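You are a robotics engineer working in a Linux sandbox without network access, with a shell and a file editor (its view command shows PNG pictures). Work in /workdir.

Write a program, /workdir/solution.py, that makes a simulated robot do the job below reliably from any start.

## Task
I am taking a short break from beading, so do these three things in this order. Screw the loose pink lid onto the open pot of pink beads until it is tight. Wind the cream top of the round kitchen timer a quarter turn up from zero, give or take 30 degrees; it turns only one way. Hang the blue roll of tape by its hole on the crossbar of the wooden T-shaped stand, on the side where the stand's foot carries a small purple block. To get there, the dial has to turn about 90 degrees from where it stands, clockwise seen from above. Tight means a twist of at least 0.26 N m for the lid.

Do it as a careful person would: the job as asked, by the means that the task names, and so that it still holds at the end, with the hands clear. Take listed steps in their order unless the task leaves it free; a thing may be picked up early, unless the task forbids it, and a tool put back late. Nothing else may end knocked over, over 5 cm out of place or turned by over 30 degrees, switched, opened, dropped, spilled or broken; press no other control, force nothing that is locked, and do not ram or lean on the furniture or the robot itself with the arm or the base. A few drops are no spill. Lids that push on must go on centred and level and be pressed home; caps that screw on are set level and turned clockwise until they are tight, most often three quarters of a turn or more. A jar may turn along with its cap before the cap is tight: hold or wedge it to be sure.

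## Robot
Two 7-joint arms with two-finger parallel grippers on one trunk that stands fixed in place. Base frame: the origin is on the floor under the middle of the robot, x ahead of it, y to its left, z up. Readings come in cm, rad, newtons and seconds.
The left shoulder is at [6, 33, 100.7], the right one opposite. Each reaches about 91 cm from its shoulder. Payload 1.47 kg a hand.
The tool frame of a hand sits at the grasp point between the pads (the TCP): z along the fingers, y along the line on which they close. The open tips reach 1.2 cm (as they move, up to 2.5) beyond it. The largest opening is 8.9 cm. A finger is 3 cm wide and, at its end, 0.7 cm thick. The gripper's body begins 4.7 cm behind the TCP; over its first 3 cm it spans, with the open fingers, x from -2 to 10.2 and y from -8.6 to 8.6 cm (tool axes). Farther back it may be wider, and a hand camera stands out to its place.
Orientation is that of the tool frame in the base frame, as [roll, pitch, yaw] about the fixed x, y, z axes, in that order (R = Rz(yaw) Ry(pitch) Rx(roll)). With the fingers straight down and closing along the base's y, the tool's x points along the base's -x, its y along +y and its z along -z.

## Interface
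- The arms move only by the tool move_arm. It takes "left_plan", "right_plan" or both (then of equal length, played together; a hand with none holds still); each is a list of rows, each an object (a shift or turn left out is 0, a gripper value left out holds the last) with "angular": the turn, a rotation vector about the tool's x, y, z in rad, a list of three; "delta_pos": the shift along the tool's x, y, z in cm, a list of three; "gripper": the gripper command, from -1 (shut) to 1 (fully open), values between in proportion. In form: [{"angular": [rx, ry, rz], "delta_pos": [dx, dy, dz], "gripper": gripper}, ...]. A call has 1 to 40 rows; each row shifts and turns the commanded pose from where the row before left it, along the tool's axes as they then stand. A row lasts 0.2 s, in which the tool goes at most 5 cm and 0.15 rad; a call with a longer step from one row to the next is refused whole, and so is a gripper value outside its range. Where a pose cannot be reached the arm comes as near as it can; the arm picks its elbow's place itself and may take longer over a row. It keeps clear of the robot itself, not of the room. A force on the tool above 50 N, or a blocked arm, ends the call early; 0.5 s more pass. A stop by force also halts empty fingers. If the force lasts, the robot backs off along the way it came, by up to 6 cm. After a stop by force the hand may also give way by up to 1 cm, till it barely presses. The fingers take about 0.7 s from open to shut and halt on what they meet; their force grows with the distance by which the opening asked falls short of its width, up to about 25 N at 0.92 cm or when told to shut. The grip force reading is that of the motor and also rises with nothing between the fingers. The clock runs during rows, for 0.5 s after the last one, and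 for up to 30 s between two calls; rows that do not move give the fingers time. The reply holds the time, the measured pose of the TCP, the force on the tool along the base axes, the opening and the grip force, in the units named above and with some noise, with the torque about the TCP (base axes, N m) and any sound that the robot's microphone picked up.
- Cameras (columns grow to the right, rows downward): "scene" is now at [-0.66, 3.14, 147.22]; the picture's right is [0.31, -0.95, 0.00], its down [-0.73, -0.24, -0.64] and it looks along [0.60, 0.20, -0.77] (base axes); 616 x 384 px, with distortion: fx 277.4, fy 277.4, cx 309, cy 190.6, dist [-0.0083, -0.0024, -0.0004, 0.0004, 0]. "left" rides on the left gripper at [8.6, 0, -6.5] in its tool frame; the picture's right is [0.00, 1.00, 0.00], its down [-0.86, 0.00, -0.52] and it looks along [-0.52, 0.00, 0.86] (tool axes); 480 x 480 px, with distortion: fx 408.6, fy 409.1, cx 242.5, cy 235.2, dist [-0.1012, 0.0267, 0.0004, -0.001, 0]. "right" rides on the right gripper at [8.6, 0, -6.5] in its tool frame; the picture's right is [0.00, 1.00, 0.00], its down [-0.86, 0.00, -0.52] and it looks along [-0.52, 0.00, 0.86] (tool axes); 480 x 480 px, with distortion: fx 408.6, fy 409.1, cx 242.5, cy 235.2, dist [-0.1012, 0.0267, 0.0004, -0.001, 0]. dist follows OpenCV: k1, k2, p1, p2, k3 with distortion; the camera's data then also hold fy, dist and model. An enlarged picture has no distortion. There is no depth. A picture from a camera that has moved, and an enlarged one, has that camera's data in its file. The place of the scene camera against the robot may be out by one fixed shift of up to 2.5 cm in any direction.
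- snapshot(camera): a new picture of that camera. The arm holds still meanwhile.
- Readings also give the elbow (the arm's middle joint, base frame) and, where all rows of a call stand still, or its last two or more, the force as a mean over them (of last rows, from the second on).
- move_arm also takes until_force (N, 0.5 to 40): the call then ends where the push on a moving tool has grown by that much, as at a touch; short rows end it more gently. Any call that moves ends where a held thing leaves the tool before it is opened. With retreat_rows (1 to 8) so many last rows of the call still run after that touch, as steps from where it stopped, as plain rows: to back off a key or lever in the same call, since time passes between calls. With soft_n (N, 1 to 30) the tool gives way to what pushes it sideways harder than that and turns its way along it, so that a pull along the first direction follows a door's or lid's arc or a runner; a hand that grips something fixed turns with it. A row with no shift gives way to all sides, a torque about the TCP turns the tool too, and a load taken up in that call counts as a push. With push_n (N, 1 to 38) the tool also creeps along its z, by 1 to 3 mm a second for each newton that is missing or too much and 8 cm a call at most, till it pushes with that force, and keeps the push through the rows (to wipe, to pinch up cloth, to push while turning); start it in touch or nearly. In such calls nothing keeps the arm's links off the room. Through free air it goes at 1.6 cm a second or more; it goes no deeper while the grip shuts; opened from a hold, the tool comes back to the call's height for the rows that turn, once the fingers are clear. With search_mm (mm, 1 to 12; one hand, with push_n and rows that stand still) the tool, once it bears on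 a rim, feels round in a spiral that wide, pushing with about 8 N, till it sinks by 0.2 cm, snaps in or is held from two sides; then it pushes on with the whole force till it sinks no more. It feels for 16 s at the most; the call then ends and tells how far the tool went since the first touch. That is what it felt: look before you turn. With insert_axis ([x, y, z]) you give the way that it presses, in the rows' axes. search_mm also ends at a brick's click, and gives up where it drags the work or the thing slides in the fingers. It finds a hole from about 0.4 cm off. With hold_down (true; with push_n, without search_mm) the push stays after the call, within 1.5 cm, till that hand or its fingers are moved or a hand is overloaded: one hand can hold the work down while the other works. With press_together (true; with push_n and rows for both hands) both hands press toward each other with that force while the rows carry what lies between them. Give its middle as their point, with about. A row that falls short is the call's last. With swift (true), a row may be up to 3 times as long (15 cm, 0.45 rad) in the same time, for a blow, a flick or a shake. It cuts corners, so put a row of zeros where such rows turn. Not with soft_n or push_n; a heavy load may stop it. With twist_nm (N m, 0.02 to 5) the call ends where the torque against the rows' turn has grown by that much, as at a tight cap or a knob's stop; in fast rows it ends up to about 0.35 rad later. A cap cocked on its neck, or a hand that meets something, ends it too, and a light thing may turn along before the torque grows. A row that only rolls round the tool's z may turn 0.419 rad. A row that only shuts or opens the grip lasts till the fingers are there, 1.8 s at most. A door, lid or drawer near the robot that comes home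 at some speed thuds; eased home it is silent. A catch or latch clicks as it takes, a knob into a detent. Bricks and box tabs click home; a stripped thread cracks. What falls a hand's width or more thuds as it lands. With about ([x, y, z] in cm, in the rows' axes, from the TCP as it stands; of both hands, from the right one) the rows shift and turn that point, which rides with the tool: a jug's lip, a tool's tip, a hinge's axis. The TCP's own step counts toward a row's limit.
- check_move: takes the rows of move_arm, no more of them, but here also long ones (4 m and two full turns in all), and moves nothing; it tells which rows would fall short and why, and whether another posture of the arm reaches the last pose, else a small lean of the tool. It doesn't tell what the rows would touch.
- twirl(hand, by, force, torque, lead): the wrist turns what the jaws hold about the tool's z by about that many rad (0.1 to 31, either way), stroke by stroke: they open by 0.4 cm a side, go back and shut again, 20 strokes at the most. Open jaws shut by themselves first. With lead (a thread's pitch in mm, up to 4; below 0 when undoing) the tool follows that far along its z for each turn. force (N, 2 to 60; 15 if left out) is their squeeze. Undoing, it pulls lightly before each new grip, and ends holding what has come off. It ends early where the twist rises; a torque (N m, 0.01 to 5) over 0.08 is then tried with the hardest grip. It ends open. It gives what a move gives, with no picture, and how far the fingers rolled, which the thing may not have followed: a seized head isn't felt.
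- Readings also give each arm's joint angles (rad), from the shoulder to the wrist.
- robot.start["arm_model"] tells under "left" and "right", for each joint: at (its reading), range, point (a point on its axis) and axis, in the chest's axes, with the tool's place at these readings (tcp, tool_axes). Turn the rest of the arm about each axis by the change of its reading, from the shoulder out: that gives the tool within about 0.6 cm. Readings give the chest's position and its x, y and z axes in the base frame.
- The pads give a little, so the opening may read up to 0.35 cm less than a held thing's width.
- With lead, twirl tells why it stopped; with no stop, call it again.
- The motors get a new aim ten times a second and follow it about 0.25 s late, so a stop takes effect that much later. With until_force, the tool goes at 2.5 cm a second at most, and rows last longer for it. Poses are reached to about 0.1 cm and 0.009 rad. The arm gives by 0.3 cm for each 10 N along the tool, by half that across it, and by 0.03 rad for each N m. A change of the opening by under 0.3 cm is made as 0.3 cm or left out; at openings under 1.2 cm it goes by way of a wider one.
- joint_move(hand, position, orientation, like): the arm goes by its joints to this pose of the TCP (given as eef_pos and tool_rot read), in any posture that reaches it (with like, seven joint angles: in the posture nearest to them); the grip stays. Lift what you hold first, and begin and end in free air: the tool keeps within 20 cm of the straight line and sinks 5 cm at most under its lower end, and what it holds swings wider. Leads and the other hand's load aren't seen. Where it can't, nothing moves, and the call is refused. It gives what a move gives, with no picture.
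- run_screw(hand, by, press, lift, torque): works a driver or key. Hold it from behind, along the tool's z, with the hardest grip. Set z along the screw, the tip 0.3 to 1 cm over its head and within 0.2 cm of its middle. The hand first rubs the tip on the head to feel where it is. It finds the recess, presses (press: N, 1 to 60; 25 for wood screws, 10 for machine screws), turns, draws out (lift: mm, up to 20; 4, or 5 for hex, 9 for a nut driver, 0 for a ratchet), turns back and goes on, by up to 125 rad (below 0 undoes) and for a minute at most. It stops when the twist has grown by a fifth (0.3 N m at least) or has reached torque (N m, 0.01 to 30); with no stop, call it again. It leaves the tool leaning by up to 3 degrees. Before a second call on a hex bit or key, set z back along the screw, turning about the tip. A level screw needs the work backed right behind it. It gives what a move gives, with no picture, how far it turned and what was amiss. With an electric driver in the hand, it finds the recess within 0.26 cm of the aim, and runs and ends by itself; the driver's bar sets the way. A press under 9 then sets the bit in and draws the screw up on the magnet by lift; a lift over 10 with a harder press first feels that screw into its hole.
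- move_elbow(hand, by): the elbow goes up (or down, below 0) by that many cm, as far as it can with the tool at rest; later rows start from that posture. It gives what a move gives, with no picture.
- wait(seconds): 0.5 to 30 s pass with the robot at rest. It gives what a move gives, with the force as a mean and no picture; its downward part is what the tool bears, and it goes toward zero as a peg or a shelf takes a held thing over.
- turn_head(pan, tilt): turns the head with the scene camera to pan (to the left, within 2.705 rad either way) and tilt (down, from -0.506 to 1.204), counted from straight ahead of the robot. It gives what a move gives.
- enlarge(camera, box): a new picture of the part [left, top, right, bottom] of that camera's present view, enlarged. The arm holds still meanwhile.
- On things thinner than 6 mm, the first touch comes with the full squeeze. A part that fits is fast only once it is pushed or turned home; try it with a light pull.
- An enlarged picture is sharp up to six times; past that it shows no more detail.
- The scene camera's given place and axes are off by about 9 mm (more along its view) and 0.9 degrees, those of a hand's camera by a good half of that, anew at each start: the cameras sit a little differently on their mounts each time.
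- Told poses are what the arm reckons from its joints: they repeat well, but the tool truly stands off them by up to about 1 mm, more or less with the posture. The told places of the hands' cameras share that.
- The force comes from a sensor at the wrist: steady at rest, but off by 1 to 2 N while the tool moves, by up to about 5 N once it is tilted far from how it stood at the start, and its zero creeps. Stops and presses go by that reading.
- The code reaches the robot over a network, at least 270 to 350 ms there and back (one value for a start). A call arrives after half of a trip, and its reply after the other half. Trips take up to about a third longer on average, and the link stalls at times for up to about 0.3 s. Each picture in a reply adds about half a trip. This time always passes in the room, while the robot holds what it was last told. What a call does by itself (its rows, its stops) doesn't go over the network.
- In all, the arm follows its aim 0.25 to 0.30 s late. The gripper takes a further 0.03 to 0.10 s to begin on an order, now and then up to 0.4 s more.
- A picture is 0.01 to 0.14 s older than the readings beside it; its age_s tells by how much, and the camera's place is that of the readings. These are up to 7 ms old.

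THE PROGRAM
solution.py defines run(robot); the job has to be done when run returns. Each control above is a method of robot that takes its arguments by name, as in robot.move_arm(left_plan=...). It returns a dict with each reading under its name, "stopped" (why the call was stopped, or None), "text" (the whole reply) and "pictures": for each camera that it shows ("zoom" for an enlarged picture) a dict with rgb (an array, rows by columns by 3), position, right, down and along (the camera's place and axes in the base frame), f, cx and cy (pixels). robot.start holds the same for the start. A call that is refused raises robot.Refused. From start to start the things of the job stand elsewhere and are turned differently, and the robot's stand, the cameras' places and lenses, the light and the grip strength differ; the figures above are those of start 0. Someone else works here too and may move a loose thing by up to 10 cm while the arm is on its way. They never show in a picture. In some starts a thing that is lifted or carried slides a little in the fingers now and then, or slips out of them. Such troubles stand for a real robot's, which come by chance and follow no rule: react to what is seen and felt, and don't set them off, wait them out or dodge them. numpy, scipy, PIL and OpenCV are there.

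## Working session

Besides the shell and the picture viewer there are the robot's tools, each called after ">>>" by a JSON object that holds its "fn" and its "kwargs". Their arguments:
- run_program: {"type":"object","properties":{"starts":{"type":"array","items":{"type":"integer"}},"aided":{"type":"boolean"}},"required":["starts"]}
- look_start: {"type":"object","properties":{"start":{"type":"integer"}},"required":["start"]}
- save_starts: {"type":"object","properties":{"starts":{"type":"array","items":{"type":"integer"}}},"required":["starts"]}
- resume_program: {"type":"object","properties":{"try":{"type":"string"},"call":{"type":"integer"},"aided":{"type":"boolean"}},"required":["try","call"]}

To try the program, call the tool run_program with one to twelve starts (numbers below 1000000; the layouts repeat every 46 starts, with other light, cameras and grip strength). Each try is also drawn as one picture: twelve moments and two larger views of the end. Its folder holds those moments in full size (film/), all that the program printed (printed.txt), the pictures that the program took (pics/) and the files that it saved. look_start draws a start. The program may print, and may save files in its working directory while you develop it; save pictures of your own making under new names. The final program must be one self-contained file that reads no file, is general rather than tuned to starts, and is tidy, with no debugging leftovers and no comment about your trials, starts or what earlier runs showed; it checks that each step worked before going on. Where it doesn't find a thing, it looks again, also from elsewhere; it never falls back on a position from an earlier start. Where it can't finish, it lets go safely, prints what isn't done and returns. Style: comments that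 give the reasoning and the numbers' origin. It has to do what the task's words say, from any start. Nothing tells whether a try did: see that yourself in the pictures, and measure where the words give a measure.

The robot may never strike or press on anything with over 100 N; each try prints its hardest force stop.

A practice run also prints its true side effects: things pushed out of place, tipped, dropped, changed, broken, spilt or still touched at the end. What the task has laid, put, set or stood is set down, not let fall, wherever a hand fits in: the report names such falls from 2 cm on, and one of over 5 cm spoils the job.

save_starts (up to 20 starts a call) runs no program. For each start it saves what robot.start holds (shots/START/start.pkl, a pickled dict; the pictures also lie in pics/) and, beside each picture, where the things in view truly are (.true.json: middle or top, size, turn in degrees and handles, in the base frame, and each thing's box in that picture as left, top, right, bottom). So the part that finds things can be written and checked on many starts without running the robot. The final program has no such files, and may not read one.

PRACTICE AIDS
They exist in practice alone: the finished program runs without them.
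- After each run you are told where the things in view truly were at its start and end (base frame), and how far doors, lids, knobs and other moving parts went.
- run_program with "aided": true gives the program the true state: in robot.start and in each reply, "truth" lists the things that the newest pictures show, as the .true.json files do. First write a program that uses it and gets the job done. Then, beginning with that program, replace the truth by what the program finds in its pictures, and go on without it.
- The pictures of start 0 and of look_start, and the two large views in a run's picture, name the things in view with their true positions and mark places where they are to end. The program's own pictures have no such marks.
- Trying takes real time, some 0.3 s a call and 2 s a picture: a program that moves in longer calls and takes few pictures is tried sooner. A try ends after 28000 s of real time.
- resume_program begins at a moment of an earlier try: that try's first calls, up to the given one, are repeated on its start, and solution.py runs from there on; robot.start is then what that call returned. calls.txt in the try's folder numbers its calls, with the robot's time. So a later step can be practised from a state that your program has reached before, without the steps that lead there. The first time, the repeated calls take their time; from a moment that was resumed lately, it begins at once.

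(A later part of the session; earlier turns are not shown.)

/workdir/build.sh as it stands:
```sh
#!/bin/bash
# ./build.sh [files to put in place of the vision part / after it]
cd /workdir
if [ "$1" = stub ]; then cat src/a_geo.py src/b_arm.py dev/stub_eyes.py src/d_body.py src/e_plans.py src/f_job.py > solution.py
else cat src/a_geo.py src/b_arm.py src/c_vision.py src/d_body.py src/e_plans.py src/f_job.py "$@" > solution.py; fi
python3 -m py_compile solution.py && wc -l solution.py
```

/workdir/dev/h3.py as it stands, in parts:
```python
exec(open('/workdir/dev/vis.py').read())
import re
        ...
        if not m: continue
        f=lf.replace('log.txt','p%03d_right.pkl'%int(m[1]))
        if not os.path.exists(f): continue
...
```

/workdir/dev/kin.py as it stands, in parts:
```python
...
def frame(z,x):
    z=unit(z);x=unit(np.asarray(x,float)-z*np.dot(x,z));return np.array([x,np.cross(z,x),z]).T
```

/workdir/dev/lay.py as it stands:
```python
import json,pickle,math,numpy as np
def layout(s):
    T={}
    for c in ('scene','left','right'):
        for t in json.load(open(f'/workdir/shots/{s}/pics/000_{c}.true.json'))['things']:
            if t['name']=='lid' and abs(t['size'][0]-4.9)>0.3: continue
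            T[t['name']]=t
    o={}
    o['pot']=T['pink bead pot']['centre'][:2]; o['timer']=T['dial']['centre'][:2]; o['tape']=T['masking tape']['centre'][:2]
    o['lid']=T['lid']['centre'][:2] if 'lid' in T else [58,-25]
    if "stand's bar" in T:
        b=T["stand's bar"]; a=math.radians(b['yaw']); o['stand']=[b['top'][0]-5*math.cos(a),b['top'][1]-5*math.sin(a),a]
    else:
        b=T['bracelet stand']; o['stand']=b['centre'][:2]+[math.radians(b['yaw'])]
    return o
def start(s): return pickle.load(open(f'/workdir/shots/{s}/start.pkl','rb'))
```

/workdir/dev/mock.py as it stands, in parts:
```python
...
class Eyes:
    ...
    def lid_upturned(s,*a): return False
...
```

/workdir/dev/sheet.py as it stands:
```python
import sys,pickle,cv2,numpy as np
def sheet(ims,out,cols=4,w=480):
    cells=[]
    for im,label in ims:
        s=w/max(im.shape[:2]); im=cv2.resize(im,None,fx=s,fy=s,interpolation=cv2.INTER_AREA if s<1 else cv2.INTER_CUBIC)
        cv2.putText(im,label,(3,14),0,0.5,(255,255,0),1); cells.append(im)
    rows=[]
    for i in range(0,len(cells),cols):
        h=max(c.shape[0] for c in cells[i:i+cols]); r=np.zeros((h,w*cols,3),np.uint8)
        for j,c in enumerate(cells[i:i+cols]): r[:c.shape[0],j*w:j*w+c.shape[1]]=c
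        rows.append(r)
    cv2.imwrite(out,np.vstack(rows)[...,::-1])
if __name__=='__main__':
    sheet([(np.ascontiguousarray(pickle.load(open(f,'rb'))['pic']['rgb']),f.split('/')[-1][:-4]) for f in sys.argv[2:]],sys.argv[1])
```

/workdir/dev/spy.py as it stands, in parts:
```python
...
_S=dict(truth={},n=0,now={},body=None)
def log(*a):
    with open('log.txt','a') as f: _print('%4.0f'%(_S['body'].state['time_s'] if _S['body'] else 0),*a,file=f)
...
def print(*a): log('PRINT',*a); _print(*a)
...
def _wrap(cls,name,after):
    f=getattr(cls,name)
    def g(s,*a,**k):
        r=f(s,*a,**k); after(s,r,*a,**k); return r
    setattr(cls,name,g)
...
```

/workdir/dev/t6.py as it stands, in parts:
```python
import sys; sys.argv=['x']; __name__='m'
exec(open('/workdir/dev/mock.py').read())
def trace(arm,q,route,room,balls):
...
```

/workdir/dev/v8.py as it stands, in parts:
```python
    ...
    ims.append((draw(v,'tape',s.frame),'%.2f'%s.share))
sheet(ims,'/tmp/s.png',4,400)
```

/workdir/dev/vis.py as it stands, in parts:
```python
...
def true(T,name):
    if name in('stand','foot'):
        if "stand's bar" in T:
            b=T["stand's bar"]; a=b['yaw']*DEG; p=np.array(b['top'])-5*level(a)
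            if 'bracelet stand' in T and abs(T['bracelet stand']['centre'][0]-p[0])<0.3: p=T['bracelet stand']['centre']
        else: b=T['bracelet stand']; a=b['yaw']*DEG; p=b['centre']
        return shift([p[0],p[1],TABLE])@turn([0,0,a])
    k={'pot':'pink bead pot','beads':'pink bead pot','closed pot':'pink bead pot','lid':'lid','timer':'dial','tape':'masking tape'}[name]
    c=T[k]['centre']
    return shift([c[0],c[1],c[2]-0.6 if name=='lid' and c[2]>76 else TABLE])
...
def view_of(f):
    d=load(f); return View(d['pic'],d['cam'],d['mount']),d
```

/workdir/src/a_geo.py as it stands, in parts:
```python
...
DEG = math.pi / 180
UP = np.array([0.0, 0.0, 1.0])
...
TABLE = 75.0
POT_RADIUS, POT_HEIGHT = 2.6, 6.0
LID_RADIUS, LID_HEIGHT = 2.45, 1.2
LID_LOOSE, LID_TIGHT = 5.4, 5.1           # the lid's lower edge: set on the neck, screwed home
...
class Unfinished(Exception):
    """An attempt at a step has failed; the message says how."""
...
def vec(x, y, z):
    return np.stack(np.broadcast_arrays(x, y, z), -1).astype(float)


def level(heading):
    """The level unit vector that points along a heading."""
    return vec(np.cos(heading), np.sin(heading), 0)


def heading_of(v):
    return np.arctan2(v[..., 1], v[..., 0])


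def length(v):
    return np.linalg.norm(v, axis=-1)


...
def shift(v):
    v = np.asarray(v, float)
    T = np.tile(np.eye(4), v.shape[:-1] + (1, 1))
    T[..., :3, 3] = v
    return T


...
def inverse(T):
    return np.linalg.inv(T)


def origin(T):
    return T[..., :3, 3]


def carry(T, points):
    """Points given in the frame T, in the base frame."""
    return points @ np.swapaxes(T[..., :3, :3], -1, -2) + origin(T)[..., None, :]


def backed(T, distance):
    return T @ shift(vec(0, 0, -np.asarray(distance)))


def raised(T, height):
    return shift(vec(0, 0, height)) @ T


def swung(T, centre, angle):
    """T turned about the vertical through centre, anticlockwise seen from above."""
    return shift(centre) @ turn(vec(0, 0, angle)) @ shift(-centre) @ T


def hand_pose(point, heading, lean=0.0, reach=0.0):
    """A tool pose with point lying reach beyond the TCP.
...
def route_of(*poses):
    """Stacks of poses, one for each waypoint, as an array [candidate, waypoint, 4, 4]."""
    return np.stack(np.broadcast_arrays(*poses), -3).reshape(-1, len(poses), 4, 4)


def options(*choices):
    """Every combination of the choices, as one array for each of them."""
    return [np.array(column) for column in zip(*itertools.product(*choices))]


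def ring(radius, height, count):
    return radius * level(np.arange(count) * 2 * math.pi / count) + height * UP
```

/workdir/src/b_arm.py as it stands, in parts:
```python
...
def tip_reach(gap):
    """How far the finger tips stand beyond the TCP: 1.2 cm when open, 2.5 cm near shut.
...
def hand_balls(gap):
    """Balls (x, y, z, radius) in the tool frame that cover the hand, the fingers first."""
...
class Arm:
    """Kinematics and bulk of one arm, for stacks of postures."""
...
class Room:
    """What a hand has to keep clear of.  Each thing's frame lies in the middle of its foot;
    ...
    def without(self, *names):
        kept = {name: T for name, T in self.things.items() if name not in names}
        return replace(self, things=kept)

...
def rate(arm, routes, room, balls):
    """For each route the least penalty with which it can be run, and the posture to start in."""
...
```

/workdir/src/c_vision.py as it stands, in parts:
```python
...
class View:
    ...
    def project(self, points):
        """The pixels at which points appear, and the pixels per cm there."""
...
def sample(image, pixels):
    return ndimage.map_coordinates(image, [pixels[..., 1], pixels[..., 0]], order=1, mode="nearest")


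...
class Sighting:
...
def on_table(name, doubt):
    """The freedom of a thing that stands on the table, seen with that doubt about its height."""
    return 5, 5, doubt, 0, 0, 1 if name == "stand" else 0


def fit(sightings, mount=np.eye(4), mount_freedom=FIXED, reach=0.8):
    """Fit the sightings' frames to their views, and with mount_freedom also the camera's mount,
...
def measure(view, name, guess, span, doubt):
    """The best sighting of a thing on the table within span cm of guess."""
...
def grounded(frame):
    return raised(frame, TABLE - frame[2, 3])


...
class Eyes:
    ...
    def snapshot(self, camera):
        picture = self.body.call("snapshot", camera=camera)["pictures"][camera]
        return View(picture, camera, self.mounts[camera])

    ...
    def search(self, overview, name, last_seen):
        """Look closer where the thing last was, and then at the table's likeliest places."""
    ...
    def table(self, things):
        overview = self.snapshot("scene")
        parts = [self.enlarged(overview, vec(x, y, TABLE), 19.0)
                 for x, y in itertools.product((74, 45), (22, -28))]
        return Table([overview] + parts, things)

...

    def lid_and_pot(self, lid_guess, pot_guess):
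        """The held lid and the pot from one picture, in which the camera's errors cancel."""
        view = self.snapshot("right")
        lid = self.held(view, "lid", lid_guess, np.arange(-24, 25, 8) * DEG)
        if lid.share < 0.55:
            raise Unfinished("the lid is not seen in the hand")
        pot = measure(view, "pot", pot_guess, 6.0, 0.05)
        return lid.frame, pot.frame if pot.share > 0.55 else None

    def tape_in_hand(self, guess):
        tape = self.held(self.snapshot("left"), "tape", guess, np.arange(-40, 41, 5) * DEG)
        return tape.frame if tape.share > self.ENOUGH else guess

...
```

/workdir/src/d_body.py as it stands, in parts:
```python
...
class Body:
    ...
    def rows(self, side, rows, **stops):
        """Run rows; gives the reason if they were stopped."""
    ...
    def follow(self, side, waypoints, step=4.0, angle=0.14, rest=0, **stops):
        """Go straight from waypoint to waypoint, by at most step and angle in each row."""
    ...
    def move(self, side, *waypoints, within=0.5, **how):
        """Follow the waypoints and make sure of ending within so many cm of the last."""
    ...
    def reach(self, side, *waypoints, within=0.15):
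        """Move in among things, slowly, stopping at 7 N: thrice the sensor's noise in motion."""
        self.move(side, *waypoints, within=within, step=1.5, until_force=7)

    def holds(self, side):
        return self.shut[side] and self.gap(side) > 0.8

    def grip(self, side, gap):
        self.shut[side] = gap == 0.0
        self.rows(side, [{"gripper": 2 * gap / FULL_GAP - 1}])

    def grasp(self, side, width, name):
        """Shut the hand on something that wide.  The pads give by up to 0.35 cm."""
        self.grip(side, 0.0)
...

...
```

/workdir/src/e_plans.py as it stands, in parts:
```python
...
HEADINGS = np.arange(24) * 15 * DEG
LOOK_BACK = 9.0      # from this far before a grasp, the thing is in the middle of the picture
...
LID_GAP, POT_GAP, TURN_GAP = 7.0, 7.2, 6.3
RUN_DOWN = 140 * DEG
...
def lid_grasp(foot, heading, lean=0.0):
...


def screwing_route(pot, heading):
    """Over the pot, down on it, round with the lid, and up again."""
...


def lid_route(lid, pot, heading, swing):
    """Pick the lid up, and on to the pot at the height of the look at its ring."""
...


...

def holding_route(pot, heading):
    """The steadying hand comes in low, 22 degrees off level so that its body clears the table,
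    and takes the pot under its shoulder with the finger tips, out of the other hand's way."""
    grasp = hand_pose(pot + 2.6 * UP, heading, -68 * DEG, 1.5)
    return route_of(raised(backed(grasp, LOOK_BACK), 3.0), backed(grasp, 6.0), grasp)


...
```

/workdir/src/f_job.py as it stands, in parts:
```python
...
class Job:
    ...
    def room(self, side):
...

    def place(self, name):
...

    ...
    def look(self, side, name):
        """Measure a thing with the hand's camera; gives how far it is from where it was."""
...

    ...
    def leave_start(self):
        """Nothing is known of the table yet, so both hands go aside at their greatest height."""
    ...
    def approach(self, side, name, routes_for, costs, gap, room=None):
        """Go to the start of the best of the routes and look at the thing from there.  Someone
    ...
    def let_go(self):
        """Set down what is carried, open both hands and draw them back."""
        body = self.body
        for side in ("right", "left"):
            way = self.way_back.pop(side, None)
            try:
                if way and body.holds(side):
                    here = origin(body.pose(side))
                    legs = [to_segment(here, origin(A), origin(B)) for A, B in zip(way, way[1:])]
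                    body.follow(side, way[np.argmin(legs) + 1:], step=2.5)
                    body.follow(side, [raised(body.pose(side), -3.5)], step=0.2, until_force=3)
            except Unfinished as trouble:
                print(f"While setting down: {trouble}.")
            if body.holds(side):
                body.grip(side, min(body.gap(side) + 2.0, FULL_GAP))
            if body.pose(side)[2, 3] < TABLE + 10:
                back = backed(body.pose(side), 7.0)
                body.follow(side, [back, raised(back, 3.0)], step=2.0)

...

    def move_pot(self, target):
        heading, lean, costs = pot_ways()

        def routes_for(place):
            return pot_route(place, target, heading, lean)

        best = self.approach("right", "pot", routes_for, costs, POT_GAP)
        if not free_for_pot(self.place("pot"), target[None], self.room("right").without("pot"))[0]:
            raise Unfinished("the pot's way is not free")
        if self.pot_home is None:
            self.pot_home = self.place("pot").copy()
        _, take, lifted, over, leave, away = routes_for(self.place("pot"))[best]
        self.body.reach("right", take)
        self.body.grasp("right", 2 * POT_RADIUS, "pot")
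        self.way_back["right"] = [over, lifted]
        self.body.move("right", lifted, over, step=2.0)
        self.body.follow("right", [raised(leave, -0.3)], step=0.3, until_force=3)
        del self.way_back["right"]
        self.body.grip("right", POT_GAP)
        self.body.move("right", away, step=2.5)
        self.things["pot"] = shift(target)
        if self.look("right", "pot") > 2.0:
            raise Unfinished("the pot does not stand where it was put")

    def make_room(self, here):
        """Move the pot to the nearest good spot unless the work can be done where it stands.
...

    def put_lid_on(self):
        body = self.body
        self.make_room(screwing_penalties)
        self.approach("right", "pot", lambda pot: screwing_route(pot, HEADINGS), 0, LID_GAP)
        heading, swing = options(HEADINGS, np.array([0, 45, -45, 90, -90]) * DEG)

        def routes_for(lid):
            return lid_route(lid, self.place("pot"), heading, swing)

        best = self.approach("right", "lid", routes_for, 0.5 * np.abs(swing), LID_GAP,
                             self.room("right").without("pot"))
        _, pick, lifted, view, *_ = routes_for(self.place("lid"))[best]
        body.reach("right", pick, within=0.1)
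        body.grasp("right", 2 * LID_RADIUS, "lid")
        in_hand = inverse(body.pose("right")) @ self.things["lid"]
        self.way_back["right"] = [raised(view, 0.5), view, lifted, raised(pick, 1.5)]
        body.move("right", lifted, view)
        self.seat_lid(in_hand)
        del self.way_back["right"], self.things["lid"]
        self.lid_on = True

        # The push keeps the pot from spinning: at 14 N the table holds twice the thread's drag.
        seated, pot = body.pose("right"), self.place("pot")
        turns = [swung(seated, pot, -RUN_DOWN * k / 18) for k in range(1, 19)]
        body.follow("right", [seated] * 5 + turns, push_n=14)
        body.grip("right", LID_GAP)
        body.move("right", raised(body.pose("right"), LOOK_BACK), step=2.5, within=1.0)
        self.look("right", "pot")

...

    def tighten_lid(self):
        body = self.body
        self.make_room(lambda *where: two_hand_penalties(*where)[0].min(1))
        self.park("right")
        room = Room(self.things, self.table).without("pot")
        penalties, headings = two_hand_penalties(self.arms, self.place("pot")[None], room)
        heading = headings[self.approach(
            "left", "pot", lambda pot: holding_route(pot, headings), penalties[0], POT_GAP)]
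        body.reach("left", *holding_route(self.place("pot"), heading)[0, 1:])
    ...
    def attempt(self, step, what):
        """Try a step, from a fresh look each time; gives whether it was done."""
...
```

```bash
cd /workdir; cat > dev/h4.py <<'E'
exec(open('/workdir/dev/vis.py').read())
import re
ims=[]
for lf in sorted(glob.glob('/workdir/runs/02[6-9]_start*/log.txt')+glob.glob('/workdir/runs/030_start*/log.txt')):
    L=open(lf).read().split('\n')
    for i,l in enumerate(L):
        if 'push_n' not in l or 'search' in l: continue
        m=re.search(r'see (\d+) right closed_pot ([\d.]+)',' '.join(L[i+1:i+2]))
        if not m: continue
        v,d=view_of(lf.replace('log.txt','p%03d_right.pkl'%int(m[1]))); t=d['truth']['lid']; P=true(d['truth'],'pot')
        s0=measure(v,'closed pot',P,2.0,0.12)
        s=Sighting('closed pot',[v],raised(s0.frame,0),(3,3,0.5,0.2,0.2,0)); fit([s],reach=0.6)
        top=carry(s.frame,np.array([[0,0,6.45]]))[0]
        if t['tilt']>2 or t['centre'][2]>81.1 or len(ims)<6: 
            px=v.project(top)[0].astype(int); im=d['pic']['rgb'][max(px[1]-110,0):px[1]+90,px[0]-100:px[0]+100]; ims.append((im.copy(),'%s %.2f'%(lf.split('/')[3][4:],s0.share)))
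        print(lf.split('/')[3].ljust(13),m[2],'%.2f | %.2f z %.2f tilt %.1f'%(s0.share,s.share,top[2],np.arccos(s.frame[2,2])/DEG),' true',t['centre'][2],t['tilt'],(np.array(t['centre'])-origin(P))[:2])
sheet(ims,'/tmp/s.png',5,260)
E
python3 dev/h4.py
```

```text
026_start107  1.00 1.00 | 1.00 z 81.53 tilt 2.3  true 80.9 0 [0. 0.]
026_start16   1.00 1.00 | 1.00 z 81.51 tilt 2.2  true 80.9 0 [0. 0.]
026_start17   1.00 1.00 | 1.00 z 81.55 tilt 2.6  true 80.9 0 [0. 0.]
026_start18   1.00 1.00 | 1.00 z 81.44 tilt 2.3  true 80.9 0 [0. 0.]
026_start19   1.00 1.00 | 1.00 z 81.52 tilt 2.5  true 80.9 0 [0. 0.]
026_start5    1.00 1.00 | 1.00 z 81.43 tilt 2.3  true 80.9 0 [0. 0.]
026_start61   0.99 0.99 | 0.99 z 81.47 tilt 2.3  true 80.9 0 [0. 0.]
026_start8    0.99 0.99 | 0.99 z 81.44 tilt 3.7  true 80.9 0 [0. 0.]
028_start20   0.99 0.99 | 0.99 z 81.41 tilt 1.4  true 80.9 0 [0. 0.]
028_start21   0.97 0.97 | 0.97 z 81.51 tilt 3.1  true 80.9 0 [0. 0.]
028_start22   1.00 1.00 | 1.00 z 81.49 tilt 1.7  true 80.9 0 [0. 0.]
028_start23   1.00 1.00 | 1.00 z 81.42 tilt 2.3  true 80.9 0 [0. 0.]
028_start24   1.00 1.00 | 1.00 z 81.49 tilt 2.9  true 80.9 0 [0. 0.]
028_start25   1.00 1.00 | 1.00 z 81.58 tilt 3.7  true 80.9 0 [0. 0.]
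028_start26   0.93 0.93 | 0.91 z 81.46 tilt 1.9  true 80.9 0 [0. 0.]
028_start27   0.96 0.96 | 0.97 z 81.43 tilt 2.5  true 80.9 0 [0. 0.]
028_start28   0.96 0.96 | 0.97 z 81.51 tilt 2.5  true 80.9 0 [ 0.  -0.1]
028_start29   0.99 0.99 | 0.99 z 81.52 tilt 2.6  true 80.9 0 [0. 0.]
028_start30   1.00 1.00 | 1.00 z 81.50 tilt 2.9  true 80.9 0 [0. 0.]
028_start31   0.96 0.96 | 0.96 z 81.45 tilt 2.2  true 80.9 0 [0. 0.]
029_start15   1.00 1.00 | 1.00 z 81.49 tilt 1.8  true 80.9 0 [0. 0.]
029_start20   0.97 0.97 | 0.96 z 81.44 tilt 1.5  true 80.9 0 [0. 0.]
029_start29   0.99 0.99 | 0.99 z 81.50 tilt 2.9  true 80.9 0 [0. 0.]
029_start32   0.94 0.94 | 0.93 z 81.82 tilt 7.9  true 81.3 10 [ 0.  -0.3]
029_start33   1.00 1.00 | 1.00 z 81.45 tilt 2.5  true 80.9 0 [0. 0.]
029_start53   0.99 0.99 | 0.99 z 81.51 tilt 2.3  true 80.9 0 [0. 0.]
029_start58   0.99 0.99 | 0.99 z 81.42 tilt 2.7  true 80.9 0 [0. 0.]
029_start59   1.00 1.00 | 0.99 z 81.50 tilt 3.2  true 80.9 0 [0. 0.]
029_start60   1.00 1.00 | 0.99 z 81.40 tilt 1.8  true 80.9 0 [0. 0.]
030_start104  0.22 0.22 | 0.40 z 80.32 tilt 4.3  true 75.6 180 [-4.3 -6.6]
030_start104  0.61 0.61 | 0.83 z 82.18 tilt 1.8  true 81.6 180 [-0.6 -0.8]
030_start33   0.55 0.58 | 0.67 z 82.30 tilt 9.1  true 81.2 19 [-0.2  0.5]
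030_start53   0.27 0.27 | 0.39 z 79.95 tilt 21.7  true 75.6 180 [7.8 0.2]
030_start53   0.71 0.71 | 0.86 z 81.98 tilt 5.1  true 81.6 180 [ 0.7 -0.1]
030_start58   0.90 0.90 | 0.97 z 81.67 tilt 14.0  true 81.2 20 [-0.4 -0.5]
030_start79   0.70 0.71 | 0.84 z 82.02 tilt 2.9  true 81.6 1 [0.5 0.5]
030_start99   0.35 0.36 | 0.44 z 81.12 tilt 10.2  true 75.6 180 [ 4.3 -7.3]
030_start99   0.78 0.78 | 0.93 z 81.95 tilt 3.9  true 81.6 180 [ 0.5 -0.7]
```

View /tmp/s.png

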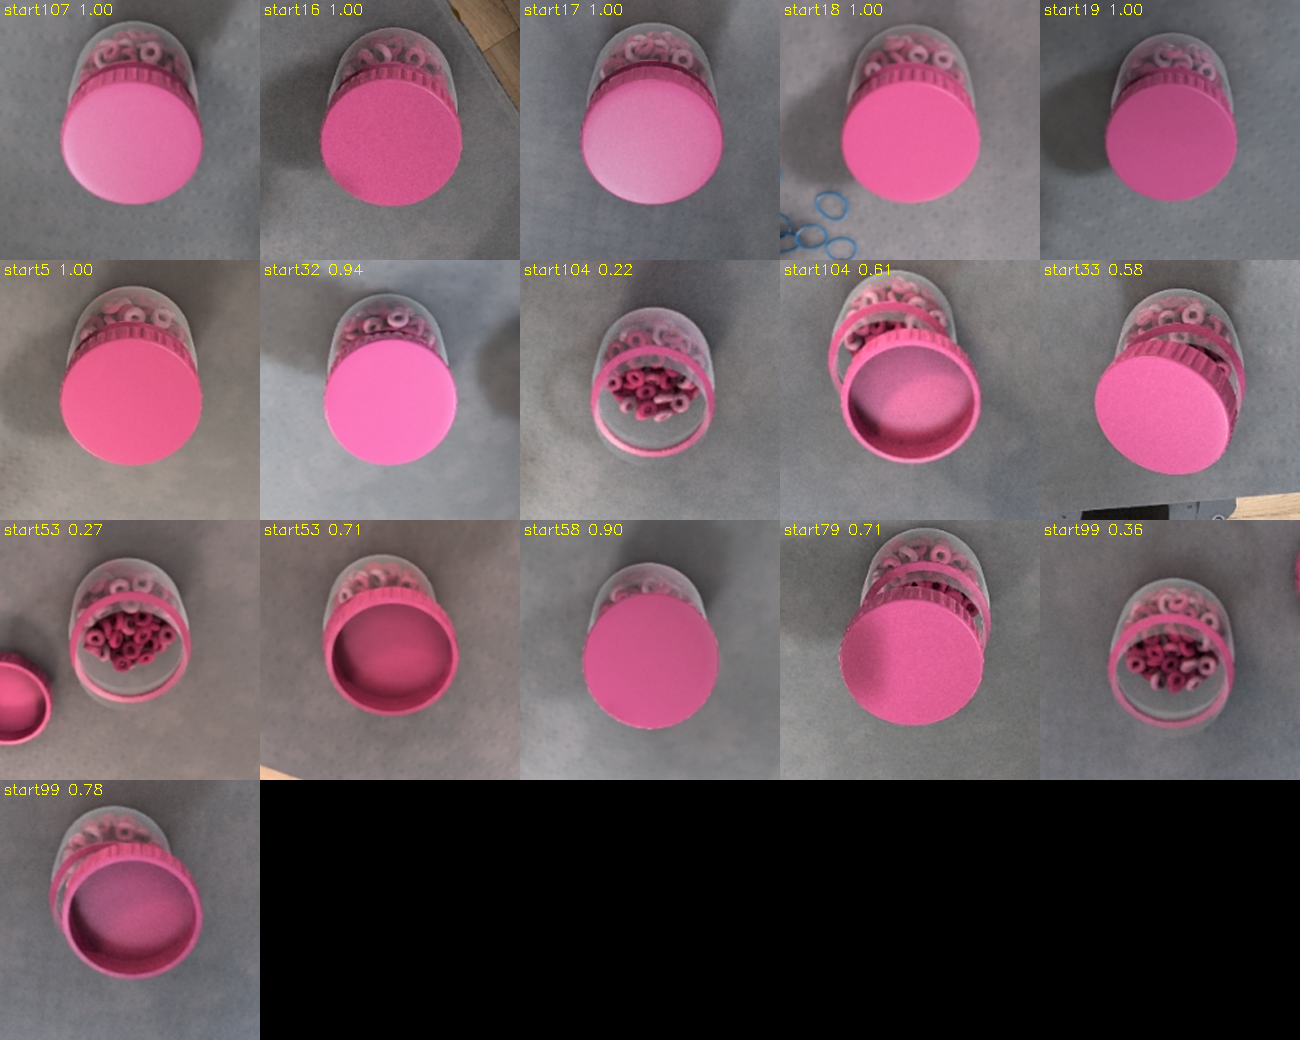

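```bash
cd /workdir; cat > dev/h5.py <<'E'
exec(open('/workdir/dev/vis.py').read())
import re
ims=[]
for lf in sorted(glob.glob('/workdir/runs/02[4-9]_start*/log.txt')+glob.glob('/workdir/runs/030_start*/log.txt')):
    out=[]
    for m in re.finditer(r'see (\d+) right lid ([\d.]+)',open(lf).read()):
        v,d=view_of(lf.replace('log.txt','p%03d_right.pkl'%int(m[1]))); t=d['truth']['lid']
        if t['centre'][2]>76 or float(m[2])<0.5: continue
        s=Sighting('lid',[v],true(d['truth'],'lid'),on_table('lid',0.5)); fit([s])
        L=np.log(v.rgb.sum(2)+10)
        a,b,c=(sample(L,v.project(carry(s.frame,ring(r,1.2,36)))[0]) for r in (2.25,1.9,1.5))
        out.append('%s%.2f/%.2f'%('U' if t['tilt']>90 else '',np.median(np.abs(a-b)),np.percentile(np.abs(a-b),70)))
        if t['tilt']>90:
            px=v.project(origin(s.frame))[0].astype(int); ims.append((d['pic']['rgb'][max(px[1]-80,0):px[1]+80,px[0]-80:px[0]+80].copy(),out[-1]))
    print(lf.split('/')[3],*out)
sheet(ims,'/tmp/s.png',4,300)
E
python3 dev/h5.py
```

```text
024_start0 0.04/0.05 0.06/0.07 0.01/0.01
024_start1 0.06/0.08 0.03/0.03
024_start2 0.02/0.03 0.02/0.03 0.02/0.03 0.02/0.03 0.01/0.03 0.02/0.03
024_start3 0.08/0.10 0.01/0.02
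025_start10 0.08/0.10 0.01/0.02
025_start11 0.02/0.03 0.01/0.02
025_start12 0.01/0.02 0.03/0.04
025_start13 0.01/0.02 0.02/0.02 0.01/0.01
025_start14 0.01/0.02 0.02/0.03
025_start15 0.02/0.04 0.02/0.03 0.01/0.01
025_start2 0.01/0.02 0.01/0.02
025_start4 0.04/0.05 0.01/0.03
025_start5
025_start6 0.01/0.02 0.02/0.02
025_start8
025_start9 0.01/0.02 0.01/0.02
026_start107 0.02/0.03 0.01/0.02
026_start16 0.01/0.02 0.01/0.01 0.03/0.05
026_start17 0.01/0.03 0.05/0.06 0.01/0.01
026_start18 0.03/0.04 0.05/0.06
026_start19 0.02/0.03 0.03/0.05 0.04/0.05
026_start5 0.02/0.03 0.05/0.07
026_start61 0.02/0.03 0.03/0.03
026_start8 0.02/0.02 0.02/0.02
028_start20 0.08/0.09 0.02/0.03
028_start21 0.04/0.04 0.01/0.02
028_start22 0.01/0.02 0.01/0.02
028_start23 0.01/0.02 0.01/0.01 0.01/0.01
028_start24 0.03/0.06 0.02/0.02
028_start25 0.02/0.03 0.04/0.05 0.01/0.02
028_start26 0.04/0.05 0.02/0.03
028_start27 0.05/0.06 0.03/0.04
028_start28 0.01/0.02 0.02/0.03
028_start29 0.05/0.07 0.01/0.03
028_start30 0.02/0.03 0.01/0.01
028_start31 0.01/0.02 0.01/0.02 0.01/0.01
029_start15 0.02/0.04 0.02/0.03 0.01/0.01
029_start20 0.07/0.09 0.02/0.03
029_start29 0.04/0.06 0.02/0.03
029_start32 0.01/0.02 0.01/0.02 0.01/0.02
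029_start33 0.01/0.02 0.01/0.01 0.01/0.01
029_start49 0.05/0.07 0.02/0.02
029_start53 0.04/0.05 0.02/0.02 0.03/0.04
029_start58 0.02/0.02 0.03/0.03
029_start59 0.04/0.05 0.01/0.02
029_start60 0.01/0.02 0.01/0.02 0.01/0.02 0.01/0.01 0.03/0.04
030_start104 0.02/0.03 0.04/0.05 U0.46/0.58 U0.46/0.54
030_start33 0.01/0.02 0.01/0.02
030_start53 0.04/0.05 0.03/0.03 U0.45/0.57
030_start58 0.01/0.02 0.03/0.03
030_start79 0.02/0.03 0.02/0.03
030_start99 0.04/0.05 0.01/0.01 U0.41/0.47
```

View /tmp/s.png

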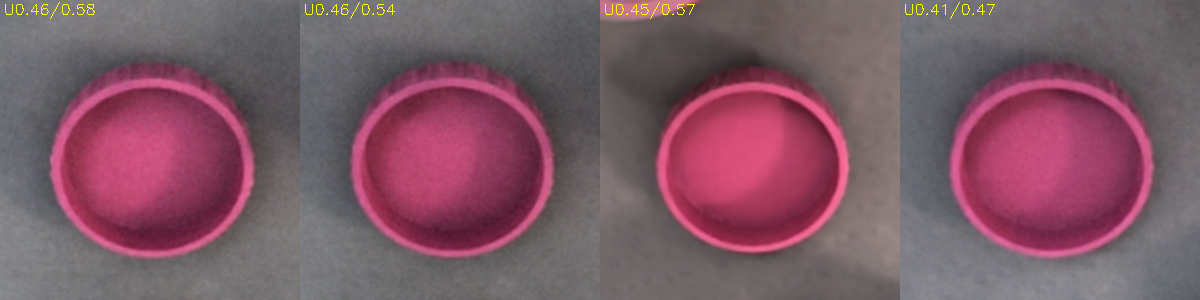

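```bash
cd /workdir; cat > dev/ed.py <<'E'
def sub(f,a,b):
    f='/workdir/src/'+f if '/' not in f else f
    s=open(f).read(); assert s.count(a)==1,(f,a,s.count(a)); open(f,'w').write(s.replace(a,b))
def cut(f,a,b,new):
    f='/workdir/src/'+f if '/' not in f else f
    s=open(f).read(); i=s.index(a); j=s.index(b,i); open(f,'w').write(s[:i]+new+s[j:])
E
python3 - <<'E'
import sys; sys.path.insert(0,'dev')
from ed import *
cut('c_vision.py','    def lid_and_pot','    def tape_in_hand','''    def lid_upturned(self, lid):
        """Whether the lid shows its inside, which is a third darker than its rim.  Across the
        plain top the light changes by less than a tenth."""
        view = self.snapshot("right")
        rim, inside = (sample(view.rgb.sum(2), view.project(carry(lid, ring(r, LID_HEIGHT, 36)))[0])
                       for r in (2.25, 1.9))
        return np.median(inside / (rim + 1)) < 0.82

    def lid_and_pot(self, lid_guess, pot_guess):
        """The held lid and the pot from one picture, in which the camera's errors cancel."""
        view = self.snapshot("right")
        lid = self.held(view, "lid", lid_guess, np.arange(-24, 25, 8) * DEG)
        pot = measure(view, "pot", pot_guess, 6.0, 0.05)
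        return [sighting.frame if sighting.share > 0.55 else None for sighting in (lid, pot)]

    def lid_sits(self, pot_guess):
        """Whether the lid is on the thread.  Off it, the lid lies on the rim, 0.6 cm higher, or
        hangs over it by 10 degrees or more."""
        pot = measure(self.snapshot("right"), "closed pot", pot_guess, 3.0, 0.12)
        pot.freedom = (3, 3, 0.5, 0.2, 0.2, 0)
        fit([pot], reach=0.6)
        top = carry(pot.frame, (LID_TIGHT + 1.35) * UP[None])[0, 2] - TABLE
        return pot.share > 0.75 and top < LID_TIGHT + 1.65 and pot.frame[2, 2] > math.cos(6 * DEG)

''')
sub('d_body.py','''    def holds(self, side):''','''    def set_down(self, side, depth):
        """Go down gently by up to depth; gives whether a touch ended that."""
        return bool(self.follow(side, [raised(self.pose(side), -depth)], step=0.2, until_force=3))

    def holds(self, side):''')
sub('f_job.py','body.follow(side, [raised(body.pose(side), -3.5)], step=0.2, until_force=3)','body.set_down(side, 3.5)')
sub('f_job.py','''        _, take, lifted, over, leave, away = routes_for''','''        _, take, lifted, over, _, away = routes_for''')
sub('f_job.py','''self.body.follow("right", [raised(leave, -0.3)], step=0.3, until_force=3)''','''self.body.set_down("right", 2.5)''')
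sub('e_plans.py','''def holding_route(''','''def flipping_route(lid, heading):
    """Turn an upturned lid over in two quarter turns, between which it stands on its rim.

    The hand leans by 40 degrees to the camera's side, which is as low as the camera can go, and
    swings to 50 on the other.  It uses that corner of its pads which is lowest on the flat lid.
    """
    def at(height, lean, corner):
        pose = hand_pose(lid + height * UP, heading, lean * DEG, tip_reach(2 * LID_RADIUS) - 0.35)
        return pose @ shift(vec(-1.2 * corner, 0, 0))

    def quarter(start, end, corner):
        swing = [at(LID_RADIUS + 1.0, lean, corner) for lean in (40, -5, -50)]
        return at(start + 1.0, -5, 0), at(start, 40, corner), *swing, at(end, -50, corner)

    flat = LID_HEIGHT / 2
    turns = *quarter(flat, LID_RADIUS, 1), *quarter(LID_RADIUS, flat, -1)
    above = backed(lid_grasp(lid, heading), LOOK_BACK)
    return route_of(above, *turns, backed(turns[-1], 5.0), above)


def holding_route(''')
cut('f_job.py','    def put_lid_on','    def tighten_lid','''    def turn_lid_over(self):
        body = self.body
        best = self.approach("right", "lid", lambda lid: flipping_route(lid, HEADINGS), 0, LID_GAP)
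        _, *turns, away, above = flipping_route(self.place("lid"), HEADINGS)[best]
        for before, take, *swing, _ in (turns[:6], turns[6:]):
            body.move("right", before, step=2.0)
            body.reach("right", take)
            body.grasp("right", 2 * LID_RADIUS, "lid")
            body.move("right", *swing, step=2.0)
            body.set_down("right", 3.5)
            body.grip("right", LID_GAP)
        body.move("right", away, above, step=2.5)

    def put_lid_on(self):
        body = self.body
        self.make_room(screwing_penalties)
        self.approach("right", "pot", lambda pot: screwing_route(pot, HEADINGS), 0, LID_GAP)
        heading, swing = options(HEADINGS, np.array([0, 45, -45, 90, -90]) * DEG)

        def routes_for(lid):
            return lid_route(lid, self.place("pot"), heading, swing)

        for flips_left in (2, 1, 0):
            best = self.approach("right", "lid", routes_for, 0.5 * np.abs(swing), LID_GAP,
                                 self.room("right").without("pot"))
            if not self.eyes.lid_upturned(self.things["lid"]):
                break
            if not flips_left:
                raise Unfinished("the lid lies upside down")
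            self.turn_lid_over()
        _, pick, lifted, view, *_, last_turn, _ = routes_for(self.place("lid"))[best]
        body.reach("right", pick, within=0.1)
        body.grasp("right", 2 * LID_RADIUS, "lid")
        in_hand = inverse(body.pose("right")) @ self.things["lid"]
        way_back = self.way_back["right"] = [raised(view, 0.5), view, lifted, raised(pick, 1.5)]
        body.move("right", lifted, view)
        try:
            self.seat_lid(in_hand, view)
            # The push keeps the pot from spinning: at 14 N the table holds twice the thread's drag.
            seated, pot = body.pose("right"), self.place("pot")
            turns = [swung(seated, pot, -RUN_DOWN * k / 18) for k in range(1, 19)]
            body.follow("right", [seated] * 5 + turns, push_n=14)
        except Slipped:
            print("The lid slipped from the fingers near the pot.")
        del self.way_back["right"]
        body.grip("right", LID_GAP)
        body.move("right", raised(body.pose("right"), LOOK_BACK), step=2.5, within=1.0)
        if not self.eyes.lid_sits(self.things["pot"]):
            self.take_lid_off(way_back)
            raise Unfinished("the lid sat askew on the pot")
        del self.things["lid"]
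        self.lid_on = True
        self.look("right", "pot")

    def seat_lid(self, in_hand, view):
        """Set the held lid on the pot's neck, which takes it only within 1.5 mm of its middle."""
        body, landed = self.body, None
        for _ in range(4):
            held = body.pose("right")
            lid, pot = self.eyes.lid_and_pot(held @ in_hand, self.things["pot"])
            if pot is None or length(origin(pot) - self.place("pot")) > 2.0:
                # If the thread has caught after all, the pot has come along with the lid.
                if landed is not None:
                    body.move("right", raised(landed, 2.4), step=2.0)
                    if body.set_down("right", 3.0):
                        return
                raise Unfinished("the pot is not seen where it should be")
            if lid is None or lid[2, 2] < math.cos(7 * DEG):
                raise Unfinished("the lid does not lie level in the fingers")
            seated = shift(origin(pot) + LID_LOOSE * UP - origin(lid)) @ held
            body.move("right", raised(seated, held[2, 3] - seated[2, 3]), raised(seated, 1.2),
                      within=0.06, step=2.0)
            if not body.set_down("right", 2.6):
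                raise Unfinished("the lid does not meet the pot")

            # Off centre, it lands on the rim, 0.55 cm too high, and has to feel for the neck.
            # Too low, it has slid in the fingers, so that it may be on either.
            if body.pose("right")[2, 3] > seated[2, 3] + 0.25:
                body.rows("right", [{}, {}], push_n=6, search_mm=5)
            landed = body.pose("right")
            self.things["pot"] = grounded(landed @ inverse(held) @ lid)
            if abs(landed[2, 3] - seated[2, 3]) < 0.25:
                return
            body.move("right", raised(landed, held[2, 3] - landed[2, 3]), view, step=2.0)
        raise Unfinished("the lid does not go onto the neck")

    def take_lid_off(self, way_back):
        """Lift a lid that lies loose on the pot, with the finger tips over the pot's rim."""
        body, pot = self.body, self.place("pot")
        self.keep_pot_home()
        take = lid_grasp(pot + (POT_HEIGHT + 0.05) * UP, heading_of(body.pose("right")[:, 0]))
        body.reach("right", take)
        body.grasp("right", 2 * LID_RADIUS, "lid")
        self.way_back["right"] = [raised(take, 2.0), *way_back[1:]]
        body.move("right", raised(take, 2.0))

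''')
sub('f_job.py','''        if self.pot_home is None:
            self.pot_home = self.place("pot").copy()
''','''        self.keep_pot_home()
''')
sub('f_job.py','''    def move_pot(self, target):''','''    def keep_pot_home(self):
        if self.pot_home is None:
            self.pot_home = self.place("pot").copy()

    def move_pot(self, target):''')
sub('f_job.py','_, pick, lifted, view, *_, last_turn, _ = routes_for','_, pick, lifted, view, *_ = routes_for')
E
cat dev/mock.py
```

```text
"""kinematic mock: runs the Job's planning on layouts (true or random), reporting failures"""
import os; os.environ['OMP_NUM_THREADS']='1'
import sys,time,io,contextlib,traceback
sys.path.insert(0,'/workdir/dev')
import lay
for f in ('a_geo','b_arm','d_body','e_plans','f_job'): exec(compile(open(f'/workdir/src/{f}.py').read(),f,'exec'))
def log(*a): pass
_pt=plan_tape; INFO=[]
def plan_tape(arm,tape,room):
    t=time.time(); p=_pt(arm,tape,room); fr=p.carry@inverse(p.grasp); c=carry(fr,np.array([[0,0,1.25]]))[:,0]
    INFO.append('lift %.1f n%d high %.0f t%.0f'%(fr[0,2,3]-tape[2,3],len(fr),length(np.diff(c[:,:2],axis=0))[int(fr[0,2,3]<78):].sum(),time.time()-t)); return p
class Refused(Exception): pass
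class Mock:
    Refused=Refused
    def __init__(s,st,W):
        s.start=dict(st); s.W=W; s.arms={h:Arm(st,h) for h in ('left','right')}; s.q={h:np.array(st[h+'_joint angles']) for h in s.arms}
        s.gap={h:8.9 for h in s.arms}; s.t=0; s.held={}; s.turned=0; s.press={h:None for h in s.arms}; s.jm=0; s.minclear=99; s.moves=[]
    def T(s,h): return s.arms[h].pose(s.q[h][None])[0]
    def rep(s,stopped=None):
        r={'time_s':s.t,'stopped':stopped}
        for h in s.arms:
            T=s.T(h); r[h+'_eef_pos']=origin(T).tolist(); r[h+'_tool_rot']=Rotation.from_matrix(T[:3,:3]).as_euler('xyz').tolist()
            r[h+'_joint angles']=s.q[h].tolist(); r[h+'_finger_gap']=s.gap[h]
            r[h+'_ft_force']=[0,0,0 if s.press[h] is None else 33*(s.press[h]-T[2,3])]
            r[h+'_torque']=[0,0,max(0,s.turned/DEG-255)*0.015 if s.held.get(h,('',))[0]=='lid' else 0]
        return r
    def turn_head(s,**k): return s.rep()
    def joint_move(s,hand,position,orientation,like):
        s.q[hand]=np.array(like); s.t+=2; s.jm+=1; return s.rep()
    def move_arm(s,left_plan=None,right_plan=None,until_force=None,**k):
        h='left' if left_plan else 'right'; T=s.T(h); s.t+=0.85
        for r in left_plan or right_plan:
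            s.t+=0.2
            if 'gripper' in r:
                g=(r['gripper']+1)*8.9/2; s.t+=1
                if g==0:
                    tip=origin(backed(T,-2.2)); d={n:length(tip-origin(s.W[n])-z*UP) for n,z in (('pot',2.4),('lid',0.1),('timer',4.3))}
                    d['tape']=abs(length(tip-origin(s.W['tape']))-4.4); n=min(d,key=d.get)
                    if d[n]>1.3: print('missed',d); s.gap[h]=0; continue
                    s.gap[h]={'pot':5.15,'lid':4.9,'timer':6.15,'tape':2.2}[n]; s.held[h]=(n,inverse(T)@s.W[n])
                    if n=='timer': s.press[h]=T[2,3]
                    if n=='pot' and h=='right': s.moves.append(origin(s.W['pot'])[:2].round())
                else:
                    s.gap[h]=g; s.held.pop(h,None); s.press[h]=None
            if 'delta_pos' in r:
                assert length(np.array(r['delta_pos']))<=5 and length(np.array(r['angular']))<=0.15,r
                N=T@shift(r['delta_pos'])@turn(r['angular']); n=s.held.get(h,('',))[0]
                if n=='lid' and length(origin(s.W['lid']-s.W['pot'])[:2])<0.3:
                    if until_force and (N@s.held[h][1])[2,3]<TABLE+5.35: return s.rep('force')
                    if s.W['lid'][2,3]<TABLE+5.7: s.turned-=rotvec_of(N@inverse(T))[2]
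                if n=='pot' and until_force and (N@s.held[h][1])[2,3]<TABLE-0.05: return s.rep('force')
                q,ok=s.arms[h].solve(s.q[h][None],N[None],10); s.q[h]=q[0]; T=N
                if n and n!='timer':
                    new=s.T(h)@s.held[h][1]
                    if n=='pot' and s.turned>1: s.W['lid']=new@inverse(s.W['pot'])@s.W['lid']
                    s.W[n]=new
        return s.rep()
class Tab:
    def __init__(s,e): s.e=e
    def to_clutter(s,p): return np.full(p.shape[:-1],50.0)
    def to_unusable(s,p): return p[...,0]-s.e
class Si:
    def __init__(s,f): s.frame=f; s.share=1; s.views=[None]
def facing_purple(v,f): return f
def grounded(frame): return raised(frame, TABLE - frame[2, 3])
class Eyes:
    SURE=0.7
    def __init__(s,body): s.W=body.robot.W; s.body=body
    def true(s,n):
        T=s.W[n.split()[-1]]; return T if n in('stand','tape') else shift([T[0,3],T[1,3],TABLE])
    def search(s,o,n,last): return Si(s.true(n))
    def inspect(s,o,n,*a): return Si(s.true(n))
    def snapshot(s,side): pass
    def close_up(s,side,n,g): return Si(s.true(n))
    def calibrate(s,side,n,p,g): return s.true(n)
    def align_head(s,t): pass
    def table(s,t): return Tab(min(s.W['lid'][0,3]-10,s.W['tape'][0,3]-5))
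    def lid_and_pot(s,lid,pot): return s.W['lid'],s.true('pot')
    def tape_in_hand(s,t): return t
    def stand_moved(s,*a): return None
    def lid_upturned(s,*a): return False
    def tape_hangs(s,st): return s.W['tape'][2,3]>85
def rand_layout(seed):
    g=np.random.default_rng(seed)
    while True:
        d=g.uniform(-18,6); u=g.uniform
        L={'pot':[u(52,72)+d,u(-40,8)],'lid':[58+d,u(-30,-20)],'timer':[u(56,82),u(-34,13)],'tape':[u(50,66)+d,u(16,47)],'stand':[u(57,80)+d,u(-2,26),u(-3.14,3.14)]}
        R={'pot':4.5,'lid':4,'timer':6,'tape':6,'stand':9}
        if all(np.hypot(L[a][0]-L[b][0],L[a][1]-L[b][1])>R[a]+R[b] for a in L for b in L if a<b): return L
if __name__=='__main__':
  for s in eval(sys.argv[1]):
    L=lay.layout(s) if s<20 else rand_layout(s)
    if s in (1,2,6,8,9,11,15): L['lid']=[{2:38}.get(s,56),-22 if s not in (9,15) else -32]
    W={k:shift([*v[:2],TABLE]) for k,v in L.items()}; W['stand']=W['stand']@turn([0,0,L['stand'][2]])
    INFO.clear(); m=Mock(lay.start(s%20),W); t=time.time(); b=io.StringIO()
    with contextlib.redirect_stdout(b):
        try:
            if os.environ.get('TAPE'):
                j=Job(m); j.leave_start(); j.get_ready(); j.lid_on=True; j.things.pop('lid'); j.rings_at=1020
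                if os.environ['TAPE']=='edge': W['tape']=W['tape']@shift([0,0,5.6])@turn([0,0,s*1.0])@turn([0,math.pi/2,0])@shift([0,0,-1.25])
                j.hang_tape(); print('All is done.')
            else: run(m)
        except Exception: traceback.print_exc(file=b,limit=-3)
    out=[l for l in b.getvalue().split('\n') if l and not l.startswith(('seat','tight '))]
    out=[l.split(' False')[0] if l.startswith('hang') else ' '.join(l.split()[:3]) if l.startswith('wound') else l for l in out]
    bad=not out or out[0]!='All is done.'
    if bad or len(sys.argv)<3: print(s,'%ds jm%d cpu%d'%(m.t,m.jm,time.time()-t),[x.tolist() for x in m.moves],'|'.join(out),INFO,{k:np.round(v,1).tolist() for k,v in L.items()} if bad else '',flush=True)
```

```bash
cd /workdir; python3 - <<'E'
import sys; sys.path.insert(0,'dev')
from ed import *
cut('c_vision.py','    def lid_sits','    def tape_in_hand','''    def lid_state(self, pot_guess):
        """Whether the lid is "on" the thread, "off" the pot, or "askew": then it lies on the rim,
        0.6 cm higher, or hangs over it by 10 degrees or more."""
        view = self.snapshot("right")
        if measure(view, "pot", pot_guess, 3.0, 0.12).share > self.SURE:
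            return "off"
        pot = measure(view, "closed pot", pot_guess, 3.0, 0.12)
        pot.freedom = (3, 3, 0.5, 0.2, 0.2, 0)
        fit([pot], reach=0.6)
        top = LID_TIGHT + 1.35
        low = carry(pot.frame, top * UP[None])[0, 2] < TABLE + top + 0.3
        return "on" if pot.share > 0.75 and low and pot.frame[2, 2] > math.cos(6 * DEG) else "askew"

''')
sub('f_job.py','''        if not self.eyes.lid_sits(self.things["pot"]):
            self.take_lid_off(way_back)
            raise Unfinished("the lid sat askew on the pot")
''','''        state = self.eyes.lid_state(self.things["pot"])
        if state == "askew":
            self.take_lid_off(way_back)
        if state != "on":
            raise Unfinished(f"the lid is {state}")
''')
sub('f_job.py','''"""Lift a lid that lies loose on the pot, with the finger tips over the pot's rim."""''','''"""Lift a lid that lies loose on the pot, so that let_go takes it back to the table."""''')
sub('f_job.py','(POT_HEIGHT + 0.05) * UP','(LID_LOOSE + 0.2) * UP')
sub('/workdir/dev/mock.py',"    def lid_upturned(s,*a): return False","    def lid_upturned(s,*a): return False\n    def lid_state(s,*a): return 'on'")
E
cat > dev/fl.py <<'E'
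import sys; sys.argv=['x']; sys.path.insert(0,'/workdir/dev')
from mock import *
import mock
arm=Arm(lay.start(0),'right'); np.set_printoptions(precision=1,suppress=True,linewidth=200)
for x in (33,40,50,60,70):
    row=[]
    for y in (-40,-30,-20,-10,0,10):
        p,_=rate(arm,flipping_route(vec(x,y,TABLE),HEADINGS),Room({}),hand_balls(LID_GAP)); row.append('%4.1f/%2d'%(p.min(),np.isfinite(p).sum()))
    print(x,*row)
E
python3 dev/fl.py; python3 dev/mock.py "range(0,4)"
```

```text
33  1.6/ 7  1.7/ 7  1.4/ 7  1.8/ 5  2.8/ 3  inf/ 0
40  0.5/14  0.5/14  0.4/18  0.5/13  0.5/12  inf/ 0
50  0.1/20  0.1/19  0.1/19  0.1/16  0.4/11  0.4/ 4
60  0.1/12  0.1/14  0.1/12  0.1/ 9  0.4/ 4  inf/ 0
70  0.1/ 3  0.1/ 4  0.1/ 3  1.9/ 1  inf/ 0  inf/ 0
0 223s jm40 cpu17 [] All is done. ['lift 2.5 n3 high 6 t8'] 
1 245s jm39 cpu21 [[67.0, -12.0], [57.0, -14.0]] All is done. ['lift 2.5 n3 high 11 t7'] 
2 242s jm37 cpu25 [[38.0, -14.0], [43.0, -21.0]] All is done. ['lift 2.5 n3 high 8 t9'] 
3 247s jm37 cpu25 [[44.0, -10.0], [57.0, -9.0]] All is done. ['lift 8.0 n4 high 38 t10'] 
```

```bash
cd /workdir; cat > dev/x2.py <<'E'

_seat=Job.seat_lid
def _seat2(s,in_hand,view):
    Job.seat_lid=_seat
    body=s.body; r=np.random.default_rng(int(abs(body.robot.start['left_eef_pos'][0])*1000))
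    off=r.choice([0.3,0.4,0.55,0.8])*level(r.uniform(0,6.28)); log('OFFSET',off)
    held=body.pose('right'); lid,pot=s.eyes.lid_and_pot(held@in_hand,s.things['pot'])
    seated = shift(origin(pot)+off + LID_LOOSE * UP - origin(lid)) @ held
    body.move("right", raised(seated, held[2, 3] - seated[2, 3]), raised(seated, 1.2),within=0.06, step=2.0)
    body.set_down('right',2.6); s.things["pot"] = grounded(body.pose('right') @ inverse(held) @ lid)
Job.seat_lid=_seat2
_wrap(Eyes,'lid_state',lambda s,r,*a: log('   lid state',r,{k:_S['truth'].get('lid',{}).get(k) for k in ('centre','tilt')},_S['truth']['pink bead pot']['centre'],_S['truth']['pink bead pot']['yaw']))
_wrap(Eyes,'lid_upturned',lambda s,r,*a: log('   upturned',r,{k:_S['truth'].get('lid',{}).get(k) for k in ('centre','tilt')}))
def run(robot):
    job=Job(robot); job.leave_start(); job.attempt(job.get_ready,'ready'); job.attempt(job.close_pot,'close'); job.attempt(job.return_pot,'back')
E
./build.sh dev/spy.py dev/x2.py
```

```text
2031 solution.py
```

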